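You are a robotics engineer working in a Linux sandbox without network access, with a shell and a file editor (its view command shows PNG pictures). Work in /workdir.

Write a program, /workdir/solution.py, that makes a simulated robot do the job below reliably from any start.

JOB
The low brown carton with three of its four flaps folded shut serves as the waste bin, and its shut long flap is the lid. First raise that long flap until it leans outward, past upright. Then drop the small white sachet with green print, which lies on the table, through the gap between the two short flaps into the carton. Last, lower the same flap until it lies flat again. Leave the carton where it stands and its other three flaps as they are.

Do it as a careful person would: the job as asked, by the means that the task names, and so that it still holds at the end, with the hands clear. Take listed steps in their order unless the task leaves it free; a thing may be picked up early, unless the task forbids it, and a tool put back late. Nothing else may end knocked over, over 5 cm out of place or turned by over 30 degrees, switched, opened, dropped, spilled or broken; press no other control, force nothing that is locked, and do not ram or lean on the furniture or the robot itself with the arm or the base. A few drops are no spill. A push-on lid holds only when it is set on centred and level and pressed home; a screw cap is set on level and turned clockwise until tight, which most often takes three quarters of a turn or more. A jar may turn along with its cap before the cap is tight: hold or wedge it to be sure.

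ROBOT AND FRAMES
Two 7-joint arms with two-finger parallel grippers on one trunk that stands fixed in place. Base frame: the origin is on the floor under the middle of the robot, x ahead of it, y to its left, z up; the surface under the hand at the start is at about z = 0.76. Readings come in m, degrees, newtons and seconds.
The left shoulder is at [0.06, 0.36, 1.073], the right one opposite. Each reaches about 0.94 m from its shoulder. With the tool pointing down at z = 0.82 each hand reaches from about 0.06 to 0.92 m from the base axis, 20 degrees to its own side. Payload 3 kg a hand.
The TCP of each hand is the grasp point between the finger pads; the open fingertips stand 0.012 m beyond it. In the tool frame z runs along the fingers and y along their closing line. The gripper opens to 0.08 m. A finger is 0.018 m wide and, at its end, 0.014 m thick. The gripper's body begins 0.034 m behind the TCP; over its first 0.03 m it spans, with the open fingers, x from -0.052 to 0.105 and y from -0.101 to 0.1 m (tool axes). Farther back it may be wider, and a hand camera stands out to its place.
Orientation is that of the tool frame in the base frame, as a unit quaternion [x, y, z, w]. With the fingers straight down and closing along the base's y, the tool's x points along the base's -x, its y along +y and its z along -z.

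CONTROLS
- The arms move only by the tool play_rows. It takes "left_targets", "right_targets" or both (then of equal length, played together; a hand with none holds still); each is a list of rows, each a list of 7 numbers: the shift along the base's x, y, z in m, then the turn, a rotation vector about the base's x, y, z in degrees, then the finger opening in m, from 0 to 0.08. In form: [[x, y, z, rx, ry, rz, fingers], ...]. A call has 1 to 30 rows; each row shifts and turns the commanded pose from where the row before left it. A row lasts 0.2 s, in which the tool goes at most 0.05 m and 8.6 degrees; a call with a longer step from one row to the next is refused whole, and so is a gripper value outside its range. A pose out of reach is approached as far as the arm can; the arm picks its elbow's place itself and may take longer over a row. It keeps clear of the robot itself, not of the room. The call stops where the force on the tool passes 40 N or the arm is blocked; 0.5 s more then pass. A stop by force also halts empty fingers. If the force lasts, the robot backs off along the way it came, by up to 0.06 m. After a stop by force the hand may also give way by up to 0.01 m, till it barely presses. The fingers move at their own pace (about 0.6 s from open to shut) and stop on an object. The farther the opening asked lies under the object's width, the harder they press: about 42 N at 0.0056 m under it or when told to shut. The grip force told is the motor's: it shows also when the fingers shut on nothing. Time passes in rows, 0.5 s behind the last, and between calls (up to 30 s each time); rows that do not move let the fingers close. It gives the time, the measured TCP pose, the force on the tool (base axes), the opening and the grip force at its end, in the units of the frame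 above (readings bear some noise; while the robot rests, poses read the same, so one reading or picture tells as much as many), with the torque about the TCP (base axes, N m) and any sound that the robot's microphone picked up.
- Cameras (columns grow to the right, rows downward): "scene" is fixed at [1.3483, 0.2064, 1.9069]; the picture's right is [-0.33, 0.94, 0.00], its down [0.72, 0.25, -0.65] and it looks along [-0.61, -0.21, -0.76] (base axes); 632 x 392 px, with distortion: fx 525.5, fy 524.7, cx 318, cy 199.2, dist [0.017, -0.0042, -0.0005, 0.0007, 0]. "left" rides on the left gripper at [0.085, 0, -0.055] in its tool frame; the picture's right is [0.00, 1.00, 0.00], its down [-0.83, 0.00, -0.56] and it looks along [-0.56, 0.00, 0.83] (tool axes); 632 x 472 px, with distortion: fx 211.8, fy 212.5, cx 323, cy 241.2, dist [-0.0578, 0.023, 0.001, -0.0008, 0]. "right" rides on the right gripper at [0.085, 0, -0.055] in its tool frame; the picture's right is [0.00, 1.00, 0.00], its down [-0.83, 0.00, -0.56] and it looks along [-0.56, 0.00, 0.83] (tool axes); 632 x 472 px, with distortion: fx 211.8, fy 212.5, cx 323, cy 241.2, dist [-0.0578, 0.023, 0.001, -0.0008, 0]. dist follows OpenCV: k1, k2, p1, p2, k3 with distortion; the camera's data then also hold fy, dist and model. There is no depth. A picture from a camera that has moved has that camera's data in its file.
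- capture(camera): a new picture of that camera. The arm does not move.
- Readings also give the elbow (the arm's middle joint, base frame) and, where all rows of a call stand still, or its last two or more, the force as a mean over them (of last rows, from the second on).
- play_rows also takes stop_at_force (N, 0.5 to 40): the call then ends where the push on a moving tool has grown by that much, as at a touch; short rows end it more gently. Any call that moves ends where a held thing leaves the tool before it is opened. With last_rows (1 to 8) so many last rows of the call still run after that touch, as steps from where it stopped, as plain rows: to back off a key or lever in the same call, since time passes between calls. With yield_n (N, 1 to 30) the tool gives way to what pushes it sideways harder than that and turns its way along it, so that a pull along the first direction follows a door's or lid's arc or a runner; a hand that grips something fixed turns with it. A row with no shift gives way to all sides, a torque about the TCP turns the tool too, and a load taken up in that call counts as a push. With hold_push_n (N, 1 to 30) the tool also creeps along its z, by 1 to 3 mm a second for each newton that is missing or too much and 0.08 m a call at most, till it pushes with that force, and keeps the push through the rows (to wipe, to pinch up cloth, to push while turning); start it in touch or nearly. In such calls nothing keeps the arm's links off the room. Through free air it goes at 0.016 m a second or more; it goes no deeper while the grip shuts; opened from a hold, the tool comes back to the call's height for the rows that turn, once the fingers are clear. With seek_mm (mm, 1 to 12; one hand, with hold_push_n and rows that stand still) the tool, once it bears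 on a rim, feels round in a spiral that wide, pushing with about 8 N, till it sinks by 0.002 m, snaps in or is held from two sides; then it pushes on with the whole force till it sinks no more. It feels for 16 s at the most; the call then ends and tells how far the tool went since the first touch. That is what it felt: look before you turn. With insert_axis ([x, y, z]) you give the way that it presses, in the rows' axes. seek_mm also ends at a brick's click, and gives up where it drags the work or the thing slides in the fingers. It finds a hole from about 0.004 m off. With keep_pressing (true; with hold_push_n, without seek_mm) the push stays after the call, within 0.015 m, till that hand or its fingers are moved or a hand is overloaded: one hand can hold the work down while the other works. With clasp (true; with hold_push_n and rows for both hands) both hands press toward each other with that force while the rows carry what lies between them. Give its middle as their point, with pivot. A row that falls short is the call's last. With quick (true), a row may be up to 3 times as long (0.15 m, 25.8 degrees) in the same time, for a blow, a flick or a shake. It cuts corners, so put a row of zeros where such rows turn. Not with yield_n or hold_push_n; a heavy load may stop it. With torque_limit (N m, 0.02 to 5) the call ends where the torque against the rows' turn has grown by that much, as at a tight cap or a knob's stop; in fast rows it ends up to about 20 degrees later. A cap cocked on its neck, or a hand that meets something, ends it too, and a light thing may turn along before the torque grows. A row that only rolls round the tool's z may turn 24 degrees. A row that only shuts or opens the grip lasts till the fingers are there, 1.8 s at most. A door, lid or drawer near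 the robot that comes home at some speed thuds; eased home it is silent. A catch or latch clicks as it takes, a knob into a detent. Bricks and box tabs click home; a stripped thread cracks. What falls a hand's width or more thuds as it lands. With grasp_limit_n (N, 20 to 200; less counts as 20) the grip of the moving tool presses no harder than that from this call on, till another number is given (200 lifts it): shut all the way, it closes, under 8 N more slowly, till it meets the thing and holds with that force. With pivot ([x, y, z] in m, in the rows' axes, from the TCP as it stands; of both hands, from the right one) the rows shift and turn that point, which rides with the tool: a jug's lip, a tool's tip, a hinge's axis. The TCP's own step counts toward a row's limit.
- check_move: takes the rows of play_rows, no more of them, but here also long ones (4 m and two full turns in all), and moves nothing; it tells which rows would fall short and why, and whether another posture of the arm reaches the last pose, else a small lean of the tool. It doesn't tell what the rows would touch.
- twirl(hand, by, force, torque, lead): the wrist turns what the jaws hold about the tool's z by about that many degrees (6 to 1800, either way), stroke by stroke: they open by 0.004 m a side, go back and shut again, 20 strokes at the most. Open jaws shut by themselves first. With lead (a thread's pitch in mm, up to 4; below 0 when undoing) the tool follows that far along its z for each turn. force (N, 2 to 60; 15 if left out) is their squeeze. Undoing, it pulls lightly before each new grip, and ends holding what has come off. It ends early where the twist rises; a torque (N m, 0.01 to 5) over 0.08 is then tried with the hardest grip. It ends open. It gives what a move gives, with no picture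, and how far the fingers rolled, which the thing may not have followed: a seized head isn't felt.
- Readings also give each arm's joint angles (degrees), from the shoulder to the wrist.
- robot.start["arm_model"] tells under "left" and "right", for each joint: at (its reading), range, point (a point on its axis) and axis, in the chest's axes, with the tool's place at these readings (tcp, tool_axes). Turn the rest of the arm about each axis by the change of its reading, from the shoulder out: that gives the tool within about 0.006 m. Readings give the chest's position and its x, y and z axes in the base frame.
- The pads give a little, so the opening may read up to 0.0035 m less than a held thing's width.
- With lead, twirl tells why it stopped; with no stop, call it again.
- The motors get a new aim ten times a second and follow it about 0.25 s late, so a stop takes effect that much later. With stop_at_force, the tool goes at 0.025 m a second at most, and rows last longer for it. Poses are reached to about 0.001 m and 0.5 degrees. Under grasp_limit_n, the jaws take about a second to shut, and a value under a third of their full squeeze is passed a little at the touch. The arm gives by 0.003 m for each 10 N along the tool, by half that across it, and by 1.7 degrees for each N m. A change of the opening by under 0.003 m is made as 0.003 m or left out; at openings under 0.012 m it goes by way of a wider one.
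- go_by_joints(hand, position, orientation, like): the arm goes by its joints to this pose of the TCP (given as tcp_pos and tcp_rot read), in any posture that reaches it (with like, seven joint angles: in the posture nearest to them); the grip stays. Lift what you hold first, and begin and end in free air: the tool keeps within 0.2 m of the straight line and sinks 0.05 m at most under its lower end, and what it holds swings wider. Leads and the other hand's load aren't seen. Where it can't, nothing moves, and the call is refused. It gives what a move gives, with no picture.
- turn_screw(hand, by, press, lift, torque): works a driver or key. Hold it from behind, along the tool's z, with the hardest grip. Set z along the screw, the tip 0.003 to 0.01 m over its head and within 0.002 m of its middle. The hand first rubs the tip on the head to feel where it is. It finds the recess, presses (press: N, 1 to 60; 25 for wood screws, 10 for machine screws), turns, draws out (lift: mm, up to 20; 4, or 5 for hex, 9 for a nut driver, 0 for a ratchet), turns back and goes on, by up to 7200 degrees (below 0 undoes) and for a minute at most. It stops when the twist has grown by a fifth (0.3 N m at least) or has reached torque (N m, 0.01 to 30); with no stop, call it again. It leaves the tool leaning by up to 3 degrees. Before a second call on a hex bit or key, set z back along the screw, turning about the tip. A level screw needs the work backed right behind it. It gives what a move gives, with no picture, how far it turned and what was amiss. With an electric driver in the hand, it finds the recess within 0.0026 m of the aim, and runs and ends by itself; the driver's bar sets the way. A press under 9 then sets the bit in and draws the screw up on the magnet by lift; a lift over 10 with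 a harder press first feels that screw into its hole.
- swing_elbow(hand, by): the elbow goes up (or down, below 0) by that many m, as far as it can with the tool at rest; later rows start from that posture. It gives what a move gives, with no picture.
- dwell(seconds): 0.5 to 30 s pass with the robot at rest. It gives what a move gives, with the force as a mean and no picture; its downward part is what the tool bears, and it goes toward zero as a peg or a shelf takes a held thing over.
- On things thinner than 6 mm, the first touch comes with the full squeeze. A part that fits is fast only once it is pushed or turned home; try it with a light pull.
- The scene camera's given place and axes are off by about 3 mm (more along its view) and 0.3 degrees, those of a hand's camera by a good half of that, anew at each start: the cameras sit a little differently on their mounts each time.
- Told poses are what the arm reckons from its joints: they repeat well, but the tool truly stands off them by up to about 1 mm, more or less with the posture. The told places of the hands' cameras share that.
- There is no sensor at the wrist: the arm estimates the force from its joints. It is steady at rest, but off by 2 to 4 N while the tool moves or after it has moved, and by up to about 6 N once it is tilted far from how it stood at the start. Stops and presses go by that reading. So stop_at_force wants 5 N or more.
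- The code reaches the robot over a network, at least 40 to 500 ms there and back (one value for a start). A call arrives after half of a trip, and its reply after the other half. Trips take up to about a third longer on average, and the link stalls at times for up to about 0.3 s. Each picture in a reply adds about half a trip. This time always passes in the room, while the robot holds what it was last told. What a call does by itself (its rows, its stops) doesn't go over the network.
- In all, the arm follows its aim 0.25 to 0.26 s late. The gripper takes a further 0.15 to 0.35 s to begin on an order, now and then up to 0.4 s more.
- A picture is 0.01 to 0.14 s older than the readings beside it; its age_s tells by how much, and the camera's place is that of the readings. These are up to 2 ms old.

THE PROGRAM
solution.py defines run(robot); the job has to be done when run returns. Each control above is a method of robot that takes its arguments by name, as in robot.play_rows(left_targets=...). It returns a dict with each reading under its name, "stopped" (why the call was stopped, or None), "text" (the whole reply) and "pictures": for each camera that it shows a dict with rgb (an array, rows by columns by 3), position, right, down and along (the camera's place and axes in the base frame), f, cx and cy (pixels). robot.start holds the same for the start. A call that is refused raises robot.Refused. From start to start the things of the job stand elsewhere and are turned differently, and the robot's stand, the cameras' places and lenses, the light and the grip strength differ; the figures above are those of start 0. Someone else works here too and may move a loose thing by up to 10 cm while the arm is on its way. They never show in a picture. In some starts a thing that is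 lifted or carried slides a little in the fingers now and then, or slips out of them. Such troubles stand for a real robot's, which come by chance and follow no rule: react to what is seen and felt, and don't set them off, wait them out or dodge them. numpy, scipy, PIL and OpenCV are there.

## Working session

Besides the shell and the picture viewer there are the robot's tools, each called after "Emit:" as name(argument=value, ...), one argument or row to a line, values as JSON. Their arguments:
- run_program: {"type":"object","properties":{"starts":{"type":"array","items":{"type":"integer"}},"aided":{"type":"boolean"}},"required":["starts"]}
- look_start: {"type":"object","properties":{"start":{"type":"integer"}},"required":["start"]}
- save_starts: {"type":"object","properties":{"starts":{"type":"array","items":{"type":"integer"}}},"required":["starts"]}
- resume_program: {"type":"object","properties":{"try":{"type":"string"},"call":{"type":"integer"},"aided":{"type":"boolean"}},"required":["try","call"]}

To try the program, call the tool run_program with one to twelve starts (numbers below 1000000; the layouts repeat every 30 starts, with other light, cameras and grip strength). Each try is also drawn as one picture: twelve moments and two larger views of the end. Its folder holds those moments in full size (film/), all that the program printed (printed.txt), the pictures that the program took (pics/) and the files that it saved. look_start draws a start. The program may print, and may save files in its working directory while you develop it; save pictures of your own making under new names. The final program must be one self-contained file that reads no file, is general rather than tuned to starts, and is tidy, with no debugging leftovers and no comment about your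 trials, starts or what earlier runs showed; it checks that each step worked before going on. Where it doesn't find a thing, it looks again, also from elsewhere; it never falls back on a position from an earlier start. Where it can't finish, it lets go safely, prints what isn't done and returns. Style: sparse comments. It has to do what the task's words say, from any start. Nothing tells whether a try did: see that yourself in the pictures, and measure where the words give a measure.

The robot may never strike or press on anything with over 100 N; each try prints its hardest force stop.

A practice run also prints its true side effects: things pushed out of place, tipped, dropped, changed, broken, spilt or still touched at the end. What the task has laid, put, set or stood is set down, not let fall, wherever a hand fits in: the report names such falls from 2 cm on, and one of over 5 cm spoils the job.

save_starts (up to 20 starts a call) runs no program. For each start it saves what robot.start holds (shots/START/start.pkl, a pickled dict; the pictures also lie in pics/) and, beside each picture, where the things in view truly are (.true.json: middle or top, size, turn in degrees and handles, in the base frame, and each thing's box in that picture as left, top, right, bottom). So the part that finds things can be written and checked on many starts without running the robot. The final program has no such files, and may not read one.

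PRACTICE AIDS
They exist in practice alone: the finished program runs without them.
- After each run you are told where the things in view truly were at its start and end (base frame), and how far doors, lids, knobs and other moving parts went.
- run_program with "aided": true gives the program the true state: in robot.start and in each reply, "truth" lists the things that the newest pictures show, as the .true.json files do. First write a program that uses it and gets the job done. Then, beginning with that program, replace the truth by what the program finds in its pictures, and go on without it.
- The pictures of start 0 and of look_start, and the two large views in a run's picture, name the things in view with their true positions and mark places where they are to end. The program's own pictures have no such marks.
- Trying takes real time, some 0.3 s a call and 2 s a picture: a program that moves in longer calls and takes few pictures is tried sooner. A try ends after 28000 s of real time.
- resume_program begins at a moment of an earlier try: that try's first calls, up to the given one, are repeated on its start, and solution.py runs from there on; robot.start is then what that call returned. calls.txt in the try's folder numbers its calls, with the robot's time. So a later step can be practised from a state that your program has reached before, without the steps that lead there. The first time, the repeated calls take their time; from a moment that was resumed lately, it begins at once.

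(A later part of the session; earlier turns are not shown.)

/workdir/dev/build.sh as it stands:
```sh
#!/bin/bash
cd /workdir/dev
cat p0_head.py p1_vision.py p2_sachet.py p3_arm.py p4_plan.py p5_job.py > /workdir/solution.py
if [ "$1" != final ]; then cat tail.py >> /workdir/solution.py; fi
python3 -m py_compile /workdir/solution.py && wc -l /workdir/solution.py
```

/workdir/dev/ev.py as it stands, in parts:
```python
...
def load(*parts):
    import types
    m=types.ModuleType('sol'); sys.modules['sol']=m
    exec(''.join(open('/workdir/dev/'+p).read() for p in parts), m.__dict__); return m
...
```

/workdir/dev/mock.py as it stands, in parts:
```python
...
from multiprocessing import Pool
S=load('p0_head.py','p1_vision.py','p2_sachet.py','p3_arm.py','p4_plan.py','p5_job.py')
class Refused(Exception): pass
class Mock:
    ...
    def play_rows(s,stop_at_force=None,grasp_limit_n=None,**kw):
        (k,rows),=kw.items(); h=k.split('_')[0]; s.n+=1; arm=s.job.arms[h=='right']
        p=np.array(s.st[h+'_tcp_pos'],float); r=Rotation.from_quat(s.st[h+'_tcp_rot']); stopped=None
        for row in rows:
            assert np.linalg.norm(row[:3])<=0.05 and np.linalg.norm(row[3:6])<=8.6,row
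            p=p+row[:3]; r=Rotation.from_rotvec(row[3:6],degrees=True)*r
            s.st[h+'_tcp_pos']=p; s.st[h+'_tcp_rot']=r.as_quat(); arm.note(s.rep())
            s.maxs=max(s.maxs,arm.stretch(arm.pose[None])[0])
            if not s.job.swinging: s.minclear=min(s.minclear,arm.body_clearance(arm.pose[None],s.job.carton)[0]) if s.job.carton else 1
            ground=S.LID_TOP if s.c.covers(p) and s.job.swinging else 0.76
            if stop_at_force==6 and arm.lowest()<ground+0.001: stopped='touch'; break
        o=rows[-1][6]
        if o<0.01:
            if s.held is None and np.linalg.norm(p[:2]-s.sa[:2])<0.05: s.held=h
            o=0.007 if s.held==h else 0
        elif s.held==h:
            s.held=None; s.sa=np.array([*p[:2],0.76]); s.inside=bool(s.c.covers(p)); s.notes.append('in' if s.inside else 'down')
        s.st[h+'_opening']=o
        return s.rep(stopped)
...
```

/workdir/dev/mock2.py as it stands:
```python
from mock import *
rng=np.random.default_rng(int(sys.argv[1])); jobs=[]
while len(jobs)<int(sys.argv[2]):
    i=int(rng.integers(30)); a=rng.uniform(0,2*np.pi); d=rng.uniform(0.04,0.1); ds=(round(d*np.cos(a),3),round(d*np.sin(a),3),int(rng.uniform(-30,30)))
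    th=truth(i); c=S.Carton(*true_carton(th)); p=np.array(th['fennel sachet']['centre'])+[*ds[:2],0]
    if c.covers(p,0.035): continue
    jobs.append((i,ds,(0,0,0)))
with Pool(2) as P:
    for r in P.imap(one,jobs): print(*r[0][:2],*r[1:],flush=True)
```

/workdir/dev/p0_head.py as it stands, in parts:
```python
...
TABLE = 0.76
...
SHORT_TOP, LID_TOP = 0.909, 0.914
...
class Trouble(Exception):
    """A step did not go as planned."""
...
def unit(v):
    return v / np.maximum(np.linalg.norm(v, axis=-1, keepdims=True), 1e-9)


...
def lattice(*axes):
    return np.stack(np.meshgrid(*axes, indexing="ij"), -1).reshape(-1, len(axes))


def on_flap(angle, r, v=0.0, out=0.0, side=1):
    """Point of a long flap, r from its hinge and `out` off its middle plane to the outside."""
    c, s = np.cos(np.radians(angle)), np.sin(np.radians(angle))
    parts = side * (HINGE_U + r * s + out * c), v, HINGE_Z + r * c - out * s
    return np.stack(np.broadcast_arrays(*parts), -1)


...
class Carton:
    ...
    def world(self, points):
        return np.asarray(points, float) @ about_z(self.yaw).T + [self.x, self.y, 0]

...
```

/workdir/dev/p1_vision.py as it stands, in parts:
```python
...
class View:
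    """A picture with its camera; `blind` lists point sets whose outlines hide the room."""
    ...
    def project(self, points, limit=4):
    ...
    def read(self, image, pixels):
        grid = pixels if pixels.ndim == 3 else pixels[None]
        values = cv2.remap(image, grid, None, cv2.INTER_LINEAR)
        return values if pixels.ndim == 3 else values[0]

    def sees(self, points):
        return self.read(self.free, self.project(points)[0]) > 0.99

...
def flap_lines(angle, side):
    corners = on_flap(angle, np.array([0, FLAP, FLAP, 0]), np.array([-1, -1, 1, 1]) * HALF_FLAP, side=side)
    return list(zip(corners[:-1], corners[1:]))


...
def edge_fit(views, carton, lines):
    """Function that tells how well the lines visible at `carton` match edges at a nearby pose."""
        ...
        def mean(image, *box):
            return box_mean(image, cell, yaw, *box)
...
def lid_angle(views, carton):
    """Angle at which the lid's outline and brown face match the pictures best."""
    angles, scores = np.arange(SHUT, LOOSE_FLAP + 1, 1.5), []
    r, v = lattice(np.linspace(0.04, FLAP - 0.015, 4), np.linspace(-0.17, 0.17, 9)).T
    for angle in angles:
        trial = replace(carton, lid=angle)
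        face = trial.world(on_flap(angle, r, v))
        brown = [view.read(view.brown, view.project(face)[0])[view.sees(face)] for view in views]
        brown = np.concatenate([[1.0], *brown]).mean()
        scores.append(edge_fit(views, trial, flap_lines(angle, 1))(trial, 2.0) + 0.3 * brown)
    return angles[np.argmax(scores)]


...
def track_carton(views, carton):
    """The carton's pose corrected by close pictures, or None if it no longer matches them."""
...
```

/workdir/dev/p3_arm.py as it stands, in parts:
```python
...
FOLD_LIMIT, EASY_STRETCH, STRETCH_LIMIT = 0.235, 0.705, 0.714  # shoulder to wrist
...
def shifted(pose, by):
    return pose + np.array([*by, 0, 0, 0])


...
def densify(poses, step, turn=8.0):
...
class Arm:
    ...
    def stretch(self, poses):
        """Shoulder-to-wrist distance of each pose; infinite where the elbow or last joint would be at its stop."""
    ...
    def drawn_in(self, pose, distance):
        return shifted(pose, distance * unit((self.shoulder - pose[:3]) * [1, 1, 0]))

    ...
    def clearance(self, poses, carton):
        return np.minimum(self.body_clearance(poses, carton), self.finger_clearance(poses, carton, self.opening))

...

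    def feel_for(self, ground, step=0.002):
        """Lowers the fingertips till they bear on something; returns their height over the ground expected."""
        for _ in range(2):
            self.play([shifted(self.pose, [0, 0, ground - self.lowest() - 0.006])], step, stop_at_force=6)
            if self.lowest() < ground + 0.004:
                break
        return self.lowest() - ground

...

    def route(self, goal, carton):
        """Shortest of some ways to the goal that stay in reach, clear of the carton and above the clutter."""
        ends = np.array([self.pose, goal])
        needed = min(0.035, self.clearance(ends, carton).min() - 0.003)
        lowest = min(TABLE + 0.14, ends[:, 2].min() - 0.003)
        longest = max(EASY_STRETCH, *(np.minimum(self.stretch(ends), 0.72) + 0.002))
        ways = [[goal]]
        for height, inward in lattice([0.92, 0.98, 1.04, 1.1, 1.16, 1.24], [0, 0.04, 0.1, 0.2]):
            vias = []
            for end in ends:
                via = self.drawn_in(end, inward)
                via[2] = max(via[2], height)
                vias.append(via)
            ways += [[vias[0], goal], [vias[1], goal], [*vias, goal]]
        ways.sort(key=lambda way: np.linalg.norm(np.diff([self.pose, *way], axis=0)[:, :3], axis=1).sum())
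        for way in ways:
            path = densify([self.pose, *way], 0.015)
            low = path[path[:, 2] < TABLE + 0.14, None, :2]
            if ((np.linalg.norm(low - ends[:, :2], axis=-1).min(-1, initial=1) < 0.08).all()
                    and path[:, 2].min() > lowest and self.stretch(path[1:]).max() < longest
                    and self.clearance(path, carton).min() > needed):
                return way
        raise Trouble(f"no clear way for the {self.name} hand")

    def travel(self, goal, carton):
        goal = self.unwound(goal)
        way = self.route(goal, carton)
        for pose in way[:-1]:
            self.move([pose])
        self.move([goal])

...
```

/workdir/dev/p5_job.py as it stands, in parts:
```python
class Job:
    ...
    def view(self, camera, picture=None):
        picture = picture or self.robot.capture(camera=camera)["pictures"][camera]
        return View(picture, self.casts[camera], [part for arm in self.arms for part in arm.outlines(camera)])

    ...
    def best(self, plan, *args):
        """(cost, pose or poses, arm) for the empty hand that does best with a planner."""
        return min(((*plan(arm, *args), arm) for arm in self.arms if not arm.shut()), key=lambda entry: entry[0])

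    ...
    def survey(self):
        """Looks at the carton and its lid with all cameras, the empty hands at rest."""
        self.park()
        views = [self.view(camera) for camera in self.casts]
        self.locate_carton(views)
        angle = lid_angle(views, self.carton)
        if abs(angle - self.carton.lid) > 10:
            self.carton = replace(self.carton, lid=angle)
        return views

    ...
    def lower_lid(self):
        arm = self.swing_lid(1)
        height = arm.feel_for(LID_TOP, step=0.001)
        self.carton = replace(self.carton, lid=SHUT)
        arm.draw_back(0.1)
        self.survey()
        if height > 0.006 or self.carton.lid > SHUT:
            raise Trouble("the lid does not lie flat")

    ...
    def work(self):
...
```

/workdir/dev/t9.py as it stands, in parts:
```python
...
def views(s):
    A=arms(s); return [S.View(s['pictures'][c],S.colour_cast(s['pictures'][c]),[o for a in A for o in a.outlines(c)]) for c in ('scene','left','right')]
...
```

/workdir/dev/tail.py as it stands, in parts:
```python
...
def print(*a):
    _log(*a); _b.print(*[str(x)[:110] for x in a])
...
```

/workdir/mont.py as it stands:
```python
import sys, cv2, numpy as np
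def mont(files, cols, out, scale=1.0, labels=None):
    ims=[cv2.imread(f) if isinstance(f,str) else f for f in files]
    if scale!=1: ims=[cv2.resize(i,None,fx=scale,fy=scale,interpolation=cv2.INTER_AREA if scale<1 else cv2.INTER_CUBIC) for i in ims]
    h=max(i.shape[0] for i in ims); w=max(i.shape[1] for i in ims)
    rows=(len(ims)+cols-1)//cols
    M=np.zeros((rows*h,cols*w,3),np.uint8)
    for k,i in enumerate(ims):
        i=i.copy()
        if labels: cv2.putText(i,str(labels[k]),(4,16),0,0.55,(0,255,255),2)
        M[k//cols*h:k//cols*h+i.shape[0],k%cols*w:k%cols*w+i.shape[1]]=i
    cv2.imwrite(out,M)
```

```bash
cd /workdir; grep -H thud runs/009*/log.txt | cut -c1-200; cat > dev/lidsets.py <<'E'
from ev import *
import glob
def sets(S,pattern='/workdir/runs/0*/views.pkl'):
    for f in sorted(glob.glob(pattern)):
        V=pickle.load(open(f,'rb'))
        for k in range(len(V)-2):
            tri=V[k:k+3]
            if sorted(v['camera'] for v in tri)==['left','right','scene'] and tri[2]['n']-tri[0]['n']==2 and tri[0]['carton'] and 'cast' in tri[0]:
                vs=[]
                for v in tri:
                    w=S.View(v['picture'],v['cast']); w.free=v['free'].astype(np.float32); vs.append(w)
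                t=tri[2]['truth']
                yield f.split('/')[-2],tri[0]['n'],vs,S.Carton(*tri[0]['carton']),t,[v['camera'] for v in tri]
E
cat > dev/t14.py <<'E'
from lidsets import *
S=load('p0_head.py','p1_vision.py')
for name,n,vs,c,t,cams in sets(S,'/workdir/runs/00[89]*/views.pkl'):
    lid=t['small stock carton back flap']['now']
    c2=S.track_carton(vs,c)
    a=S.lid_angle(vs,c2)
    if lid>-89 or a>-90: print(name,n,'true',lid,'meas',a,{k:S.lid_angle([v],c2) for k,v in zip(cams,vs)}, np.round(np.array([c2.x,c2.y])-t['small stock carton']['centre'][:2],4))
E
cd dev; python3 t14.py 2>&1 | sed 's/np.float64//g'
```

```text
runs/009_start40/log.txt:   #47 r t118.1 n15 [0.5118, -0.1897, 0.9288] F[-0.3, 1.0, 1.4] o0.0798 J[6, 3, 15, 138, 1, 43, -68] stopped in row 14 (right hand): touch ['heard: thud']
runs/009_start41/log.txt:   #47 r t102.0 n16 [0.5047, -0.2385, 0.9294] F[-0.1, 0.0, 2.8] o0.0798 J[-1, 0, 16, 142, 2, 42, -74] stopped in row 15 (right hand): touch ['heard: thud']
008_start1 3 true -90.0 meas -85.5 {'scene': (-90.0), 'right': (-84.0), 'left': (-87.0)} [-0.0008 -0.0028]
008_start1 13 true 31.9 meas 31.5 {'scene': (31.5), 'right': (31.5), 'left': (31.5)} [-0.0008 -0.0033]
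008_start1 48 true -90.0 meas -85.5 {'scene': (-90.0), 'right': (-85.5), 'left': (-85.5)} [-0.001  -0.0028]
008_start13 28 true 32.6 meas 30.0 {'scene': (30.0), 'right': (33.0), 'left': (-64.5)} [0.0046 0.0026]
008_start18 3 true -90.0 meas -88.5 {'scene': (-90.0), 'right': (-87.0), 'left': (-88.5)} [0.0018 0.0027]
008_start18 28 true 31.4 meas 31.5 {'scene': (40.5), 'right': (33.0), 'left': (-73.5)} [0.0035 0.0033]
008_start18 49 true -90.0 meas -88.5 {'scene': (-90.0), 'right': (-87.0), 'left': (-88.5)} [0.0017 0.0029]
008_start21 3 true -90.0 meas -87.0 {'scene': (-85.5), 'right': (-85.5), 'left': (-90.0)} [0.0009 0.0026]
008_start21 14 true 31.9 meas 30.0 {'scene': (30.0), 'right': (31.5), 'left': (21.0)} [0.0011 0.0026]
008_start21 50 true -90.0 meas -85.5 {'scene': (-85.5), 'right': (-84.0), 'left': (-90.0)} [0.0007 0.0023]
008_start22 3 true -90.0 meas -88.5 {'scene': (31.5), 'right': (-88.5), 'left': (-87.0)} [ 0.0019 -0.0028]
008_start22 8 true -90.0 meas -88.5 {'scene': (31.5), 'right': (-88.5), 'left': (-87.0)} [ 0.0021 -0.0028]
008_start22 9 true -90.0 meas -88.5 {'right': (-88.5), 'left': (-87.0), 'scene': (31.5)} [ 0.002  -0.0026]
008_start22 10 true -90.0 meas -88.5 {'left': (-87.0), 'scene': (31.5), 'right': (-88.5)} [ 0.002  -0.0029]
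008_start22 11 true -90.0 meas -88.5 {'scene': (31.5), 'right': (-88.5), 'left': (-87.0)} [ 0.0018 -0.0026]
008_start22 16 true -90.0 meas -88.5 {'scene': (31.5), 'right': (-88.5), 'left': (-88.5)} [ 0.002  -0.0028]
008_start22 17 true -90.0 meas -88.5 {'right': (-88.5), 'left': (-88.5), 'scene': (31.5)} [ 0.0019 -0.0027]
008_start22 18 true -90.0 meas -88.5 {'left': (-88.5), 'scene': (31.5), 'right': (-88.5)} [ 0.002  -0.0029]
008_start22 24 true -90.0 meas -88.5 {'scene': (31.5), 'right': (-88.5), 'left': (-88.5)} [ 0.0022 -0.0033]
008_start22 25 true -90.0 meas -88.5 {'right': (-88.5), 'left': (-88.5), 'scene': (31.5)} [ 0.0022 -0.003 ]
008_start22 26 true -90.0 meas -88.5 {'left': (-88.5), 'scene': (31.5), 'right': (-88.5)} [ 0.002  -0.0027]
008_start22 27 true -90.0 meas -88.5 {'scene': (31.5), 'right': (-88.5), 'left': (-88.5)} [ 0.0021 -0.0028]
008_start22 32 true -90.0 meas -88.5 {'scene': (31.5), 'right': (-88.5), 'left': (-88.5)} [ 0.0021 -0.0028]
008_start22 33 true -90.0 meas -88.5 {'right': (-88.5), 'left': (-87.0), 'scene': (31.5)} [ 0.0021 -0.0029]
008_start22 34 true -90.0 meas -88.5 {'left': (-87.0), 'scene': (31.5), 'right': (-88.5)} [ 0.002  -0.0028]
008_start22 35 true -90.0 meas -88.5 {'scene': (31.5), 'right': (-88.5), 'left': (-88.5)} [ 0.002  -0.0028]
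008_start22 40 true -90.0 meas -88.5 {'scene': (31.5), 'right': (-88.5), 'left': (-88.5)} [ 0.0022 -0.003 ]
008_start22 41 true -90.0 meas -88.5 {'right': (-88.5), 'left': (-88.5), 'scene': (31.5)} [ 0.002  -0.0028]
008_start22 42 true -90.0 meas -88.5 {'left': (-88.5), 'scene': (31.5), 'right': (-88.5)} [ 0.002  -0.0028]
008_start22 43 true -90.0 meas -88.5 {'scene': (31.5), 'right': (-88.5), 'left': (-88.5)} [ 0.002 -0.003]
008_start22 48 true -90.0 meas -88.5 {'scene': (31.5), 'right': (-88.5), 'left': (-88.5)} [ 0.0019 -0.0029]
008_start22 49 true -90.0 meas -88.5 {'right': (-88.5), 'left': (-88.5), 'scene': (31.5)} [ 0.002  -0.0028]
008_start22 50 true -90.0 meas -88.5 {'left': (-88.5), 'scene': (31.5), 'right': (-88.5)} [ 0.002  -0.0027]
008_start22 51 true -90.0 meas -88.5 {'scene': (31.5), 'right': (-88.5), 'left': (-88.5)} [ 0.002  -0.0027]
008_start22 56 true -90.0 meas -88.5 {'scene': (31.5), 'right': (-88.5), 'left': (-88.5)} [ 0.0019 -0.0025]
008_start22 57 true -90.0 meas -88.5 {'right': (-88.5), 'left': (-88.5), 'scene': (31.5)} [ 0.0019 -0.0027]
008_start22 58 true -90.0 meas -88.5 {'left': (-88.5), 'scene': (31.5), 'right': (-88.5)} [ 0.0021 -0.0027]
008_start22 59 true -90.0 meas -88.5 {'scene': (31.5), 'right': (-88.5), 'left': (-88.5)} [ 0.0021 -0.0027]
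008_start22 64 true -90.0 meas -88.5 {'scene': (31.5), 'right': (-88.5), 'left': (-87.0)} [ 0.0022 -0.0027]
008_start22 65 true -90.0 meas -88.5 {'right': (-88.5), 'left': (-87.0), 'scene': (31.5)} [ 0.0022 -0.0028]
008_start22 66 true -90.0 meas -88.5 {'left': (-87.0), 'scene': (31.5), 'right': (-88.5)} [ 0.0021 -0.0028]
008_start22 67 true -90.0 meas -88.5 {'scene': (31.5), 'right': (-88.5), 'left': (-87.0)} [ 0.0021 -0.0029]
008_start22 72 true -90.0 meas -88.5 {'scene': (31.5), 'right': (-88.5), 'left': (-88.5)} [ 0.0021 -0.0028]
008_start22 73 true -90.0 meas -88.5 {'right': (-88.5), 'left': (-88.5), 'scene': (31.5)} [ 0.0021 -0.0028]
008_start22 74 true -90.0 meas -88.5 {'left': (-88.5), 'scene': (31.5), 'right': (-88.5)} [ 0.002  -0.0027]
008_start22 75 true -90.0 meas -88.5 {'scene': (31.5), 'right': (-88.5), 'left': (-88.5)} [ 0.0021 -0.0027]
008_start22 80 true -90.0 meas -88.5 {'scene': (31.5), 'right': (-88.5), 'left': (-88.5)} [ 0.002  -0.0031]
008_start3 3 true -90.0 meas -87.0 {'scene': (-85.5), 'right': (-87.0), 'left': (-90.0)} [0.001  0.0031]
008_start3 13 true 31.7 meas 28.5 {'scene': (28.5), 'right': (31.5), 'left': (28.5)} [0.0009 0.0025]
008_start3 28 true 31.7 meas 28.5 {'scene': (28.5), 'right': (33.0), 'left': (28.5)} [0.0008 0.0025]
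008_start3 29 true 31.7 meas 28.5 {'right': (33.0), 'left': (28.5), 'scene': (28.5)} [0.0008 0.0025]
008_start3 30 true 31.7 meas 28.5 {'left': (30.0), 'scene': (28.5), 'right': (33.0)} [0.0007 0.0025]
008_start3 31 true 31.7 meas 28.5 {'scene': (28.5), 'right': (33.0), 'left': (28.5)} [0.0008 0.0026]
008_start3 46 true 31.7 meas 28.5 {'scene': (28.5), 'right': (33.0), 'left': (22.5)} [0.0005 0.0025]
008_start3 47 true 31.7 meas 28.5 {'right': (33.0), 'left': (28.5), 'scene': (28.5)} [0.0006 0.0027]
008_start3 48 true 31.7 meas 28.5 {'left': (22.5), 'scene': (28.5), 'right': (33.0)} [0.0006 0.0027]
008_start3 49 true 31.7 meas 28.5 {'scene': (28.5), 'right': (33.0), 'left': (22.5)} [0.0007 0.0026]
008_start3 84 true -90.0 meas -87.0 {'scene': (-85.5), 'right': (-87.0), 'left': (-90.0)} [0.0016 0.0031]
008_start4 3 true -90.0 meas -87.0 {'scene': (-88.5), 'right': (-87.0), 'left': (-87.0)} [0.0008 0.0019]
008_start4 13 true 30.6 meas 30.0 {'scene': (30.0), 'right': (31.5), 'left': (31.5)} [0.0001 0.0015]
008_start4 48 true -90.0 meas -87.0 {'scene': (36.0), 'right': (-87.0), 'left': (-88.5)} [0.001 0.002]
008_start5 3 true -90.0 meas -87.0 {'scene': (48.0), 'right': (-87.0), 'left': (-87.0)} [0.0015 0.005 ]
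008_start5 28 true 32.0 meas 31.5 {'scene': (51.0), 'right': (-39.0), 'left': (-90.0)} [0.0029 0.0032]
008_start5 50 true -90.0 meas -87.0 {'scene': (48.0), 'right': (-87.0), 'left': (-87.0)} [0.0012 0.0046]
009_start37 3 true -90.0 meas -87.0 {'scene': (-90.0), 'right': (-87.0), 'left': (-85.5)} [0.0022 0.0025]
009_start37 14 true 31.8 meas 31.5 {'scene': (33.0), 'right': (31.5), 'left': (33.0)} [0.0015 0.0021]
009_start37 49 true -90.0 meas -87.0 {'scene': (-90.0), 'right': (-87.0), 'left': (-85.5)} [0.0022 0.0027]
009_start38 3 true -90.0 meas -88.5 {'scene': (-87.0), 'right': (-88.5), 'left': (-90.0)} [-0.0005  0.0028]
009_start38 28 true 30.6 meas 28.5 {'scene': (28.5), 'right': (28.5), 'left': (-67.5)} [-0.001   0.0012]
009_start38 51 true -90.0 meas -87.0 {'scene': (-85.5), 'right': (-87.0), 'left': (-88.5)} [0.0009 0.0016]
009_start39 3 true -90.0 meas -87.0 {'scene': (-90.0), 'right': (-87.0), 'left': (-84.0)} [0.0021 0.0008]
009_start39 27 true 31.9 meas 40.5 {'scene': (33.0), 'right': (22.5), 'left': (-90.0)} [0.0018 0.0004]
009_start39 49 true -90.0 meas -87.0 {'scene': (39.0), 'right': (-87.0), 'left': (-84.0)} [0.0019 0.0007]
009_start40 3 true -90.0 meas -87.0 {'scene': (-87.0), 'right': (-88.5), 'left': (-87.0)} [0.0011 0.0047]
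009_start40 28 true 30.9 meas 28.5 {'scene': (33.0), 'right': (28.5), 'left': (-90.0)} [0.0003 0.0037]
009_start40 50 true -90.0 meas -87.0 {'scene': (-87.0), 'right': (-88.5), 'left': (-88.5)} [0.0012 0.0045]
009_start41 3 true -90.0 meas -87.0 {'scene': (-90.0), 'right': (-87.0), 'left': (-87.0)} [ 0.0002 -0.0002]
009_start41 28 true 30.9 meas 30.0 {'scene': (30.0), 'right': (24.0), 'left': (-90.0)} [-0.0001 -0.0014]
009_start41 50 true -90.0 meas -87.0 {'scene': (-90.0), 'right': (-87.0), 'left': (-87.0)} [ 0.0002 -0.0002]
009_start42 3 true -90.0 meas -85.5 {'scene': (-87.0), 'right': (-85.5), 'left': (-85.5)} [ 0.0011 -0.0001]
009_start42 28 true 30.9 meas 28.5 {'scene': (40.5), 'right': (30.0), 'left': (-90.0)} [-0.0004 -0.0007]
009_start42 51 true -90.0 meas -87.0 {'scene': (37.5), 'right': (-87.0), 'left': (-85.5)} [ 0.0014 -0.0003]
009_start44 3 true -90.0 meas -87.0 {'scene': (42.0), 'right': (-87.0), 'left': (-90.0)} [-0.0019  0.0014]
009_start44 13 true 30.9 meas 30.0 {'scene': (30.0), 'right': (22.5), 'left': (33.0)} [-0.0006  0.0017]
009_start44 48 true -88.2 meas -87.0 {'scene': (42.0), 'right': (-87.0), 'left': (-87.0)} [0.0002 0.003 ]
009_start45 13 true 31.7 meas 39.0 {'scene': (39.0), 'right': (36.0), 'left': (31.5)} [0.0002 0.0017]
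009_start52 3 true -90.0 meas -87.0 {'scene': (-87.0), 'right': (-85.5), 'left': (-87.0)} [0.0008 0.0034]
009_start52 28 true 31.4 meas 28.5 {'scene': (39.0), 'right': (31.5), 'left': (24.0)} [0.0023 0.0024]
009_start52 49 true -90.0 meas -87.0 {'scene': (-87.0), 'right': (-85.5), 'left': (-88.5)} [0.0019 0.004 ]
```

```bash
cd /workdir/dev; cat > t15.py <<'E'
from lidsets import *
S=load('p0_head.py','p1_vision.py')
def curve(views,carton):
    angles, scores = np.arange(S.SHUT, S.LOOSE_FLAP + 1, 1.5), []
    r, v = S.lattice(np.linspace(0.04, S.FLAP - 0.015, 4), np.linspace(-0.17, 0.17, 9)).T
    for angle in angles:
        trial = S.replace(carton, lid=angle)
        face = trial.world(S.on_flap(angle, r, v))
        brown = [view.read(view.brown, view.project(face)[0])[view.sees(face)] for view in views]
        brown = np.concatenate([[1.0], *brown]).mean()
        scores.append((S.edge_fit(views, trial, S.flap_lines(angle, 1))(trial, 2.0), brown))
    return angles,np.array(scores)
seen=set(); out=[]
for name,n,vs,c,t,cams in sets(S,'/workdir/runs/00[89]*/views.pkl'):
    lid=t['small stock carton back flap']['now']
    if (name,lid>-80) in seen: continue
    seen.add((name,lid>-80))
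    a,s=curve(vs,S.track_carton(vs,c)); out.append((name,lid,a,s))
pickle.dump(out,open('curves.pkl','wb'))
for up in (0,1):
    print('up' if up else 'shut')
    for name,lid,a,s in out:
        if (lid>-80)!=up: continue
        tot=s[:,0]+0.3*s[:,1]; near=np.abs(a-(30 if up else -90))<=5; other=np.abs(a-(-90 if up else 30))<=5
        print(' ',name[9:],'%.2f'%tot[near].max(),'far %+.2f@%.0f'%(tot[~near].max()-tot[near].max(),a[~near][tot[~near].argmax()]),'other %+.2f'%(tot[other].max()-tot[near].max()),end=';')
    print()
E
python3 t15.py
```

```text
shut
  1 0.76 far -0.03@-84 other -0.33;  13 0.65 far -0.06@-84 other -0.40;  18 0.80 far -0.15@-84 other -0.36;  21 0.78 far -0.01@-84 other -0.51;  22 0.75 far -0.12@-84 other -0.27;  3 0.81 far -0.08@-84 other -0.31;  4 0.77 far -0.12@-84 other -0.35;  5 0.73 far -0.05@-84 other -0.39;  37 0.78 far -0.06@-84 other -0.42;  38 0.73 far -0.04@-84 other -0.39;  39 0.73 far -0.06@-84 other -0.40;  40 0.78 far -0.07@-84 other -0.45;  41 0.77 far -0.03@-84 other -0.45;  42 0.74 far -0.01@-84 other -0.52;  44 0.74 far -0.07@-84 other -0.27;  45 0.79 far -0.16@-46 other -0.47;  52 0.82 far -0.05@-84 other -0.52;
up
  1 0.86 far -0.23@36 other -0.39;  13 0.77 far -0.14@50 other -0.37;  18 0.71 far -0.02@40 other -0.21;  21 0.76 far -0.12@22 other -0.26;  3 0.86 far -0.23@24 other -0.38;  4 0.82 far -0.10@39 other -0.34;  5 0.64 far -0.10@36 other -0.18;  37 0.82 far -0.07@42 other -0.32;  38 0.78 far -0.23@24 other -0.30;  39 0.70 far +0.03@40 other -0.20;  40 0.71 far -0.12@57 other -0.22;  41 0.85 far -0.09@24 other -0.38;  42 0.68 far -0.05@40 other -0.18;  44 0.77 far -0.18@44 other -0.30;  45 0.76 far +0.00@39 other -0.29;  52 0.71 far -0.02@38 other -0.21;
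```

```bash
cd /workdir/dev; python3 - <<'E'
s=open('p1_vision.py').read()
s=s.replace('''    """Angle at which the lid's outline and brown face match the pictures best."""''','''    """The angle believed, unless the lid's outline and brown face match the pictures clearly better at another."""''')
s=s.replace('''    return angles[np.argmax(scores)]
''','''    believed = np.array(scores)[np.abs(angles - carton.lid) < 7].max()
    return angles[np.argmax(scores)] if max(scores) > believed + 0.08 else carton.lid
''')
open('p1_vision.py','w').write(s)
s=open('p5_job.py').read()
s=s.replace('''        angle = lid_angle(views, self.carton)
        if abs(angle - self.carton.lid) > 10:
            self.carton = replace(self.carton, lid=angle)
''','''        self.carton = replace(self.carton, lid=lid_angle(views, self.carton))
''')
s=s.replace("arm.feel_for(LID_TOP, step=0.001)","arm.feel_for(LID_TOP, step=0.0007, force=10)")
open('p5_job.py','w').write(s)
s=open('p3_arm.py').read()
s=s.replace("def feel_for(self, ground, step=0.002):","def feel_for(self, ground, step=0.002, force=6):").replace("step, stop_at_force=6)","step, stop_at_force=force)")
open('p3_arm.py','w').write(s)
s=open('mock.py').read()
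s=s.replace("if stop_at_force==6 and","if (stop_at_force==6 or stop_at_force==10) and")
open('mock.py','w').write(s)
E
cat > t16.py <<'E'
from mock import *
import traceback
m=Mock(20,(-0.043,0.021,27)); j=Job(m)
f=S.Arm.route
def g(self,goal,carton):
    print(self.name,self.pose,'->',goal,self.stretch(np.array([self.pose,goal])),self.clearance(np.array([self.pose,goal]),carton))
    return f(self,goal,carton)
S.Arm.route=g
try: j.work()
except S.Trouble as e: print(e)
E
python3 t16.py
```

```text
left [ 0.511   0.1801  1.273   0.     -0.1146  0.    ] -> [  0.42   0.42   1.22   0.     0.   -90.  ] [0.5685 0.4494] [0.3087 0.3542]
right [ 0.5637 -0.283   1.1768  0.     -0.     -0.    ] -> [ 0.42 -0.42  1.22  0.    0.   90.  ] [0.5237 0.4495] [0.2537 0.2821]
right [ 0.42 -0.42  1.22  0.   -0.   90.  ] -> [  0.5794  -0.0553   0.9895  -0.6416 -39.9949  89.0809] [0.4495 0.4521] [0.2821 0.0282]
right [  0.7699  -0.0584   1.1215  -0.6416 -39.9949  89.0809] -> [ 0.42 -0.42  1.22  0.    0.   90.  ] [0.6058 0.4495] [0.0944 0.2821]
left [  0.42   0.42   1.22  -0.     0.   -90.  ] -> [ 0.7643  0.2328  1.03   -7.9488 12.7207 32.    ] [0.4494 0.6925] [0.3542 0.0373]
left [ 0.7643  0.2328  1.03   -7.9488 12.7207 32.    ] -> [ 0.784   0.2292  0.9172 -7.9488 12.7207 32.    ] [0.6925 0.6929] [0.0373 0.0159]
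no clear way for the left hand
```

```bash
cd /workdir/dev; python3 - <<'E'
s=open('p3_arm.py').read()
a=s.index("    def route(self, goal, carton):"); b=s.index("    def travel(self, goal, carton):")
s=s[:a]+'''    def ways(self, goal, carton):
        """The straight way to the goal and detours upward, inward and away from the carton, shortest first."""
        ways = [[goal]]
        for height, inward, aside in lattice([0.92, 0.98, 1.04, 1.1, 1.16, 1.24], [0, 0.04, 0.1, 0.2], [0, 0.06]):
            vias = []
            for end in (self.pose, goal):
                via = shifted(self.drawn_in(end, inward), aside * unit((end[:3] - carton.world([0, 0, 0])) * [1, 1, 0]))
                via[2] = max(via[2], height)
                vias.append(via)
            ways += [[vias[0], goal], [vias[1], goal], [*vias, goal]]
        return sorted(ways, key=lambda way: np.linalg.norm(np.diff([self.pose, *way], axis=0)[:, :3], axis=1).sum())

    def route(self, goal, carton):
        """A short way to the goal that stays in reach, clear of the carton and above the clutter."""
        ends = np.array([self.pose, goal])
        wanted = min(0.035, self.clearance(ends, carton).min() - 0.003)
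        lowest = min(TABLE + 0.14, ends[:, 2].min() - 0.003)
        longest = max(EASY_STRETCH, *(np.minimum(self.stretch(ends), 0.72) + 0.002))
        best, most = None, min(wanted, 0.006)
        for way in self.ways(goal, carton):
            path = densify([self.pose, *way], 0.015)
            low = path[path[:, 2] < TABLE + 0.14, None, :2]
            if ((np.linalg.norm(low - ends[:, :2], axis=-1).min(-1, initial=1) < 0.08).all()
                    and path[:, 2].min() > lowest and self.stretch(path[1:]).max() < longest):
                room = self.clearance(path, carton).min()
                if room > wanted:
                    return way
                if room > most:
                    best, most = way, room
        if best is None:
            raise Trouble(f"no clear way for the {self.name} hand")
        return best

'''+s[b:]
open('p3_arm.py','w').write(s)
E
python3 t16.py | tail -8; ./build.sh; sed -i 's/print(\*r\[0\]\[:2\]/print(r[0][0],np.array(r[0][1]).tolist()/' mock2.py; (OMP_NUM_THREADS=1 nohup python3 mock2.py 2 150 > mock2.txt 2>&1 &)
```

```text
right [  0.7699  -0.0584   1.1215  -0.6416 -39.9949  89.0809] -> [ 0.42 -0.42  1.22  0.    0.   90.  ] [0.6058 0.4495] [0.0944 0.2821]
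left [  0.42   0.42   1.22  -0.     0.   -90.  ] -> [ 0.7643  0.2328  1.03   -7.9488 12.7207 32.    ] [0.4494 0.6925] [0.3542 0.0373]
left [ 0.7643  0.2328  1.03   -7.9488 12.7207 32.    ] -> [ 0.784   0.2292  0.9172 -7.9488 12.7207 32.    ] [0.6925 0.6929] [0.0373 0.0159]
left [ 0.784   0.2292  0.9103 -7.9488 12.7207 32.    ] -> [  0.6201  -0.0467   1.04     0.       0.     -90.9191] [0.6924 0.6288] [0.016  0.1084]
left [  0.6201  -0.0467   1.02     0.       0.     -90.9191] -> [  0.42   0.42   1.22   0.     0.   -90.  ] [0.6236 0.4494] [0.0984 0.3542]
right [ 0.42 -0.42  1.22  0.   -0.   90.  ] -> [  0.6212   0.0157   0.9785 -11.9985   0.1925  89.0809] [0.4495 0.6253] [0.2821 0.0557]
right [  0.6212   0.0157   0.9785 -11.9985   0.1925  89.0809] -> [  0.7732  -0.1585   1.1019  -0.3689 -22.997   89.0809] [0.6253 0.612 ] [0.0557 0.0752]
right [ 0.6116 -0.1559  1.0301  0.0615  3.8328 89.0809] -> [ 0.42 -0.42  1.22  0.    0.   90.  ] [0.5404 0.4495] [0.1005 0.2821]
1104 /workdir/solution.py
```

Emit:
run_program(
  starts=[1046,2059,3020,4043,5004,6026,7017,8008],
)

```text
start 1046: the program ran to its end; ended at 107 s after 51 calls; force stops 0; side effects: none; picture: runs/010_start1046/film.png
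truly, at the start (base frame, m): small stock carton back flap middle [0.539, -0.128, 0.912], turned to -90.0 degrees (shut -90.0, open 60.0); fennel sachet middle [0.701, 0.142, 0.763]; small stock carton middle [0.47, -0.126, 0.833], turned -92.0 degrees; small stock carton right flap middle [0.466, -0.244, 0.907], turned to -90.0 degrees (shut -90.0, open 60.0); small stock carton left flap middle [0.474, -0.008, 0.907], turned to -90.0 degrees (shut -90.0, open 60.0); small stock carton front flap middle [0.274, -0.12, 0.946], turned to 60.0 degrees (shut -90.0, open 60.0)
truly, at the end (base frame, m): small stock carton back flap middle [0.539, -0.128, 0.912], turned to -90.0 degrees (shut -90.0, open 60.0); small stock carton middle [0.47, -0.126, 0.833], turned -92.0 degrees; small stock carton right flap middle [0.466, -0.244, 0.907], turned to -90.0 degrees (shut -90.0, open 60.0); small stock carton front flap middle [0.274, -0.12, 0.946], turned to 60.0 degrees (shut -90.0, open 60.0); small kraft card middle [0.654, 0.479, 0.852], turned -90.0 degrees
truly, parts that move: small stock carton back flap turns from -90 (shut) to 60 (open) degrees: -90 at the start, -90 to 31.7 on the way, -90 at the end; small stock carton right flap turns from -90 (shut) to 60 (open) degrees: -90 at the start, -90 to -90 on the way, -90 at the end; small stock carton left flap turns from -90 (shut) to 60 (open) degrees: -90 at the start, -90 to -90 on the way, -90 at the end; small stock carton front flap turns from -90 (shut) to 60 (open) degrees: 60 at the start, 60 to 60 on the way, 60 at the end

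start 2059: the program ran to its end; ended at 107 s after 50 calls; force stops 0; side effects: none; picture: runs/010_start2059/film.png
truly, at the start (base frame, m): small stock carton back flap middle [0.708, -0.179, 0.912], turned to -90.0 degrees (shut -90.0, open 60.0); fennel sachet middle [0.801, 0.092, 0.763]; small stock carton middle [0.639, -0.181, 0.833], turned -89.0 degrees; small stock carton front flap middle [0.443, -0.186, 0.946], turned to 60.0 degrees (shut -90.0, open 60.0); small stock carton right flap middle [0.642, -0.299, 0.907], turned to -90.0 degrees (shut -90.0, open 60.0); small stock carton left flap middle [0.636, -0.063, 0.907], turned to -90.0 degrees (shut -90.0, open 60.0)
truly, at the end (base frame, m): small stock carton back flap middle [0.708, -0.179, 0.912], turned to -90.0 degrees (shut -90.0, open 60.0); small stock carton middle [0.639, -0.181, 0.833], turned -89.0 degrees; small stock carton front flap middle [0.443, -0.186, 0.946], turned to 60.0 degrees (shut -90.0, open 60.0); small stock carton right flap middle [0.642, -0.299, 0.907], turned to -90.0 degrees (shut -90.0, open 60.0)
truly, parts that move: small stock carton back flap turns from -90 (shut) to 60 (open) degrees: -90 at the start, -90 to 31.8 on the way, -90 at the end; small stock carton front flap turns from -90 (shut) to 60 (open) degrees: 60 at the start, 60 to 60 on the way, 60 at the end; small stock carton right flap turns from -90 (shut) to 60 (open) degrees: -90 at the start, -90 to -90 on the way, -90 at the end; small stock carton left flap turns from -90 (shut) to 60 (open) degrees: -90 at the start, -90 to -90 on the way, -90 at the end

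start 3020: the program ran to its end; ended at 114 s after 51 calls; force stops 0; side effects: none; picture: runs/010_start3020/film.png
truly, at the start (base frame, m): small stock carton back flap middle [0.689, -0.057, 0.912], turned to -90.0 degrees (shut -90.0, open 60.0); fennel sachet middle [0.801, 0.192, 0.763]; small stock carton middle [0.62, -0.056, 0.833], turned -91.0 degrees; small stock carton right flap middle [0.618, -0.175, 0.907], turned to -90.0 degrees (shut -90.0, open 60.0); small stock carton front flap middle [0.424, -0.053, 0.946], turned to 60.0 degrees (shut -90.0, open 60.0); small stock carton left flap middle [0.622, 0.062, 0.907], turned to -90.0 degrees (shut -90.0, open 60.0)
truly, at the end (base frame, m): small stock carton back flap middle [0.689, -0.057, 0.912], turned to -90.0 degrees (shut -90.0, open 60.0); small stock carton middle [0.62, -0.056, 0.833], turned -91.0 degrees; small stock carton right flap middle [0.618, -0.175, 0.907], turned to -90.0 degrees (shut -90.0, open 60.0)
truly, parts that move: small stock carton back flap turns from -90 (shut) to 60 (open) degrees: -90 at the start, -90 to 30.8 on the way, -90 at the end; small stock carton right flap turns from -90 (shut) to 60 (open) degrees: -90 at the start, -90 to -90 on the way, -90 at the end; small stock carton front flap turns from -90 (shut) to 60 (open) degrees: 60 at the start, 60 to 60 on the way, 60 at the end; small stock carton left flap turns from -90 (shut) to 60 (open) degrees: -90 at the start, -90 to -90 on the way, -90 at the end

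start 4043: the program ran to its end; ended at 115 s after 51 calls; force stops 0; side effects: none; picture: runs/010_start4043/film.png
truly, at the start (base frame, m): small stock carton back flap middle [0.733, -0.069, 0.912], turned to -90.0 degrees (shut -90.0, open 60.0); fennel sachet middle [0.801, 0.192, 0.763]; small stock carton middle [0.664, -0.069, 0.833], turned -90.0 degrees; small stock carton front flap middle [0.468, -0.07, 0.946], turned to 60.0 degrees (shut -90.0, open 60.0); small stock carton right flap middle [0.664, -0.187, 0.907], turned to -90.0 degrees (shut -90.0, open 60.0); small stock carton left flap middle [0.664, 0.049, 0.907], turned to -90.0 degrees (shut -90.0, open 60.0)
truly, at the end (base frame, m): small stock carton back flap middle [0.733, -0.069, 0.912], turned to -90.0 degrees (shut -90.0, open 60.0); small stock carton middle [0.664, -0.069, 0.833], turned -90.0 degrees; small stock carton front flap middle [0.468, -0.07, 0.946], turned to 60.0 degrees (shut -90.0, open 60.0)
truly, parts that move: small stock carton back flap turns from -90 (shut) to 60 (open) degrees: -90 at the start, -90 to 30.5 on the way, -90 at the end; small stock carton front flap turns from -90 (shut) to 60 (open) degrees: 60 at the start, 60 to 60 on the way, 60 at the end; small stock carton right flap turns from -90 (shut) to 60 (open) degrees: -90 at the start, -90 to -90 on the way, -90 at the end; small stock carton left flap turns from -90 (shut) to 60 (open) degrees: -90 at the start, -90 to -90 on the way, -90 at the end

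start 5004: the program ran to its end; ended at 111 s after 52 calls; force stops 0; side effects: none; picture: runs/010_start5004/film.png
truly, at the start (base frame, m): small stock carton back flap middle [0.559, -0.112, 0.912], turned to -90.0 degrees (shut -90.0, open 60.0); fennel sachet middle [0.751, 0.192, 0.763]; small stock carton middle [0.49, -0.115, 0.833], turned -88.0 degrees; small stock carton right flap middle [0.494, -0.233, 0.907], turned to -90.0 degrees (shut -90.0, open 60.0); small stock carton left flap middle [0.486, 0.003, 0.907], turned to -90.0 degrees (shut -90.0, open 60.0); thin parcel tape roll middle [0.5, 0.3, 0.778], turned -90.0 degrees; small stock carton front flap middle [0.294, -0.122, 0.946], turned to 60.0 degrees (shut -90.0, open 60.0)
truly, at the end (base frame, m): small stock carton back flap middle [0.559, -0.112, 0.912], turned to -90.0 degrees (shut -90.0, open 60.0); small stock carton middle [0.49, -0.115, 0.833], turned -88.0 degrees; small stock carton right flap middle [0.494, -0.233, 0.907], turned to -90.0 degrees (shut -90.0, open 60.0); small stock carton front flap middle [0.294, -0.122, 0.946], turned to 60.0 degrees (shut -90.0, open 60.0)
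truly, parts that move: small stock carton back flap turns from -90 (shut) to 60 (open) degrees: -90 at the start, -90 to 32.8 on the way, -90 at the end; small stock carton right flap turns from -90 (shut) to 60 (open) degrees: -90 at the start, -90 to -90 on the way, -90 at the end; small stock carton left flap turns from -90 (shut) to 60 (open) degrees: -90 at the start, -90 to -90 on the way, -90 at the end; small stock carton front flap turns from -90 (shut) to 60 (open) degrees: 60 at the start, 60 to 60 on the way, 60 at the end

start 6026: the program ran to its end; ended at 107 s after 52 calls; force stops 0; side effects: none; picture: runs/010_start6026/film.png
truly, at the start (base frame, m): small stock carton back flap middle [0.539, -0.128, 0.912], turned to -90.0 degrees (shut -90.0, open 60.0); fennel sachet middle [0.701, 0.142, 0.763]; small stock carton middle [0.47, -0.126, 0.833], turned -92.0 degrees; small stock carton right flap middle [0.466, -0.245, 0.907], turned to -90.0 degrees (shut -90.0, open 60.0); small stock carton left flap middle [0.474, -0.008, 0.907], turned to -90.0 degrees (shut -90.0, open 60.0)
truly, at the end (base frame, m): small stock carton back flap middle [0.539, -0.128, 0.912], turned to -90.0 degrees (shut -90.0, open 60.0); small stock carton middle [0.47, -0.126, 0.833], turned -92.0 degrees; small stock carton right flap middle [0.466, -0.245, 0.907], turned to -90.0 degrees (shut -90.0, open 60.0); small stock carton front flap middle [0.274, -0.12, 0.946], turned to 60.0 degrees (shut -90.0, open 60.0); small kraft card middle [0.654, 0.478, 0.852], turned -90.0 degrees
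truly, parts that move: small stock carton back flap turns from -90 (shut) to 60 (open) degrees: -90 at the start, -90 to 32.2 on the way, -90 at the end; small stock carton right flap turns from -90 (shut) to 60 (open) degrees: -90 at the start, -90 to -90 on the way, -90 at the end; small stock carton left flap turns from -90 (shut) to 60 (open) degrees: -90 at the start, -90 to -90 on the way, -90 at the end; small stock carton front flap turns from -90 (shut) to 60 (open) degrees: 60 at the start, 60 to 60 on the way, 60 at the end

start 7017: the program ran to its end; ended at 129 s after 51 calls; force stops 0; side effects: none; picture: runs/010_start7017/film.png
truly, at the start (base frame, m): small stock carton back flap middle [0.659, -0.026, 0.912], turned to -90.0 degrees (shut -90.0, open 60.0); fennel sachet middle [0.801, 0.192, 0.763]; small stock carton middle [0.59, -0.029, 0.833], turned -87.0 degrees; small stock carton left flap middle [0.584, 0.089, 0.907], turned to -90.0 degrees (shut -90.0, open 60.0); small stock carton right flap middle [0.596, -0.147, 0.907], turned to -90.0 degrees (shut -90.0, open 60.0); small stock carton front flap middle [0.394, -0.039, 0.946], turned to 60.0 degrees (shut -90.0, open 60.0); thin parcel tape roll middle [0.55, 0.3, 0.778], turned -90.0 degrees
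truly, at the end (base frame, m): small stock carton back flap middle [0.659, -0.026, 0.912], turned to -90.0 degrees (shut -90.0, open 60.0); small stock carton middle [0.59, -0.029, 0.833], turned -87.0 degrees
truly, parts that move: small stock carton back flap turns from -90 (shut) to 60 (open) degrees: -90 at the start, -90 to 30.6 on the way, -90 at the end; small stock carton left flap turns from -90 (shut) to 60 (open) degrees: -90 at the start, -90 to -90 on the way, -90 at the end; small stock carton right flap turns from -90 (shut) to 60 (open) degrees: -90 at the start, -90 to -90 on the way, -90 at the end; small stock carton front flap turns from -90 (shut) to 60 (open) degrees: 60 at the start, 60 to 60 on the way, 60 at the end

start 8008: the program ran to its end; ended at 108 s after 50 calls; force stops 0; side effects: none; picture: runs/010_start8008/film.png
truly, at the start (base frame, m): small stock carton back flap middle [0.686, -0.145, 0.912], turned to -90.0 degrees (shut -90.0, open 60.0); fennel sachet middle [0.801, 0.142, 0.763]; small stock carton middle [0.617, -0.145, 0.833], turned -90.0 degrees; small stock carton left flap middle [0.617, -0.027, 0.907], turned to -90.0 degrees (shut -90.0, open 60.0); small stock carton right flap middle [0.617, -0.264, 0.907], turned to -90.0 degrees (shut -90.0, open 60.0); small stock carton front flap middle [0.421, -0.144, 0.946], turned to 60.0 degrees (shut -90.0, open 60.0); thin parcel tape roll middle [0.55, 0.25, 0.778], turned -90.0 degrees
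truly, at the end (base frame, m): small stock carton back flap middle [0.686, -0.145, 0.912], turned to -90.0 degrees (shut -90.0, open 60.0); small stock carton middle [0.617, -0.145, 0.833], turned -90.0 degrees; small stock carton front flap middle [0.421, -0.145, 0.946], turned to 60.0 degrees (shut -90.0, open 60.0); small stock carton right flap middle [0.617, -0.264, 0.907], turned to -90.0 degrees (shut -90.0, open 60.0)
truly, parts that move: small stock carton back flap turns from -90 (shut) to 60 (open) degrees: -90 at the start, -90 to 31.2 on the way, -90 at the end; small stock carton left flap turns from -90 (shut) to 60 (open) degrees: -90 at the start, -90 to -90 on the way, -90 at the end; small stock carton right flap turns from -90 (shut) to 60 (open) degrees: -90 at the start, -90 to -90 on the way, -90 at the end; small stock carton front flap turns from -90 (shut) to 60 (open) degrees: 60 at the start, 60 to 60 on the way, 60 at the end
```

```bash
cd /workdir; cat > dev/sum.sh <<'E'
#!/bin/bash
for d in /workdir/runs/$1_start*; do f=$d/log.txt; echo "== ${d##*start}: thud $(grep -c thud $f); $(grep -E '^  touch' $f | tr -d '\n') grip $(grep -oE ' o0\.0[0-6][0-9]* ' $f | tr -d ' \n' | cut -c1-42) $(grep inside $f | cut -c1-68) $(grep Setback $f | tr '\n' ';')"; done
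E
chmod +x dev/sum.sh; dev/sum.sh 010; wc -l dev/mock2.txt; grep -v " ok " dev/mock2.txt | cut -c1-150
```

```text
== 1046: thud 0;   touch 0.0006  touch -0.0002 grip o0.0087o0.0085o0.008o0.0078o0.0078o0.0078   spot [ 0.468 -0.119  0.76 ] yaw 90 [0.062 0.046] 1.12 inside  
== 2059: thud 0;   touch -0.0000  touch -0.0001 grip o0.0087o0.0081o0.0078o0.0066o0.0048   spot [ 0.647 -0.179  0.76 ] yaw 83 [0.049 0.045] 0.96 inside  
== 3020: thud 0;   touch 0.0005  touch -0.0008 grip o0.0092o0.009o0.009o0.009o0.0088   spot [ 0.623 -0.073  0.76 ] yaw 90 [0.05  0.028] 1.08 inside  
== 4043: thud 0;   touch -0.0001  touch -0.0003 grip o0.007o0.0073o0.007o0.007o0.007o0.0068   spot [ 0.624 -0.067  0.76 ] yaw 103 [0.055 0.022] 1.98 inside  
== 5004: thud 0;   touch 0.0014  touch 0.0001 grip o0.0091o0.0089o0.0074o0.0074o0.0074o0.0074   spot [ 0.477 -0.121  0.76 ] yaw 92 [0.063 0.046] 1.14 inside  
== 6026: thud 0;   touch 0.0002  touch -0.0002 grip o0.0095o0.0095o0.0077o0.0077o0.0077o0.0077   spot [ 0.455 -0.131  0.76 ] yaw 90 [0.062 0.044] 1.07 inside  
== 7017: thud 0;   touch 0.0004  touch -0.0008 grip o0.0096o0.0092o0.0078o0.0078o0.0078o0.0078   spot [ 0.576 -0.031  0.76 ] yaw 97 [0.063 0.045] 1.17 inside  
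== 8008: thud 1;   touch 0.0001  touch -0.0002 grip o0.0018o0.0018o0.0016o0.0018o0.0014   spot [ 0.633 -0.129  0.76 ] yaw 131 [0.036 0.026] 0.80 inside  
150 dev/mock2.txt
1 [0.032, -0.054, 28.0] FAIL no room to take the sachet ['up', 'pick'] 7 0.283 0.613 [0.212 0.183] [0.833 0.038] 2
18 [0.079, -0.033, 4.0] FAIL no room to take the sachet ['up', 'pick'] 7 0.292 0.657 [0.264 0.131] [0.88  0.109] 1
15 [0.094, 0.002, 10.0] FAIL no room to take the sachet ['up', 'pick'] 7 0.269 0.67 [0.23  0.246] [0.895 0.144] 12
4 [0.072, -0.043, 22.0] FAIL no room to take the sachet ['up', 'pick'] 7 0.274 0.615 [0.234 0.223] [0.873 0.049] 1
19 [0.049, -0.026, -20.0] FAIL no room to take the sachet ['up', 'pick'] 7 0.26 0.623 [0.218 0.241] [0.85  0.066] 2
19 [0.063, -0.032, -1.0] FAIL no room to take the sachet ['up', 'pick'] 7 0.26 0.623 [0.231 0.235] [0.864 0.06 ] 1
```

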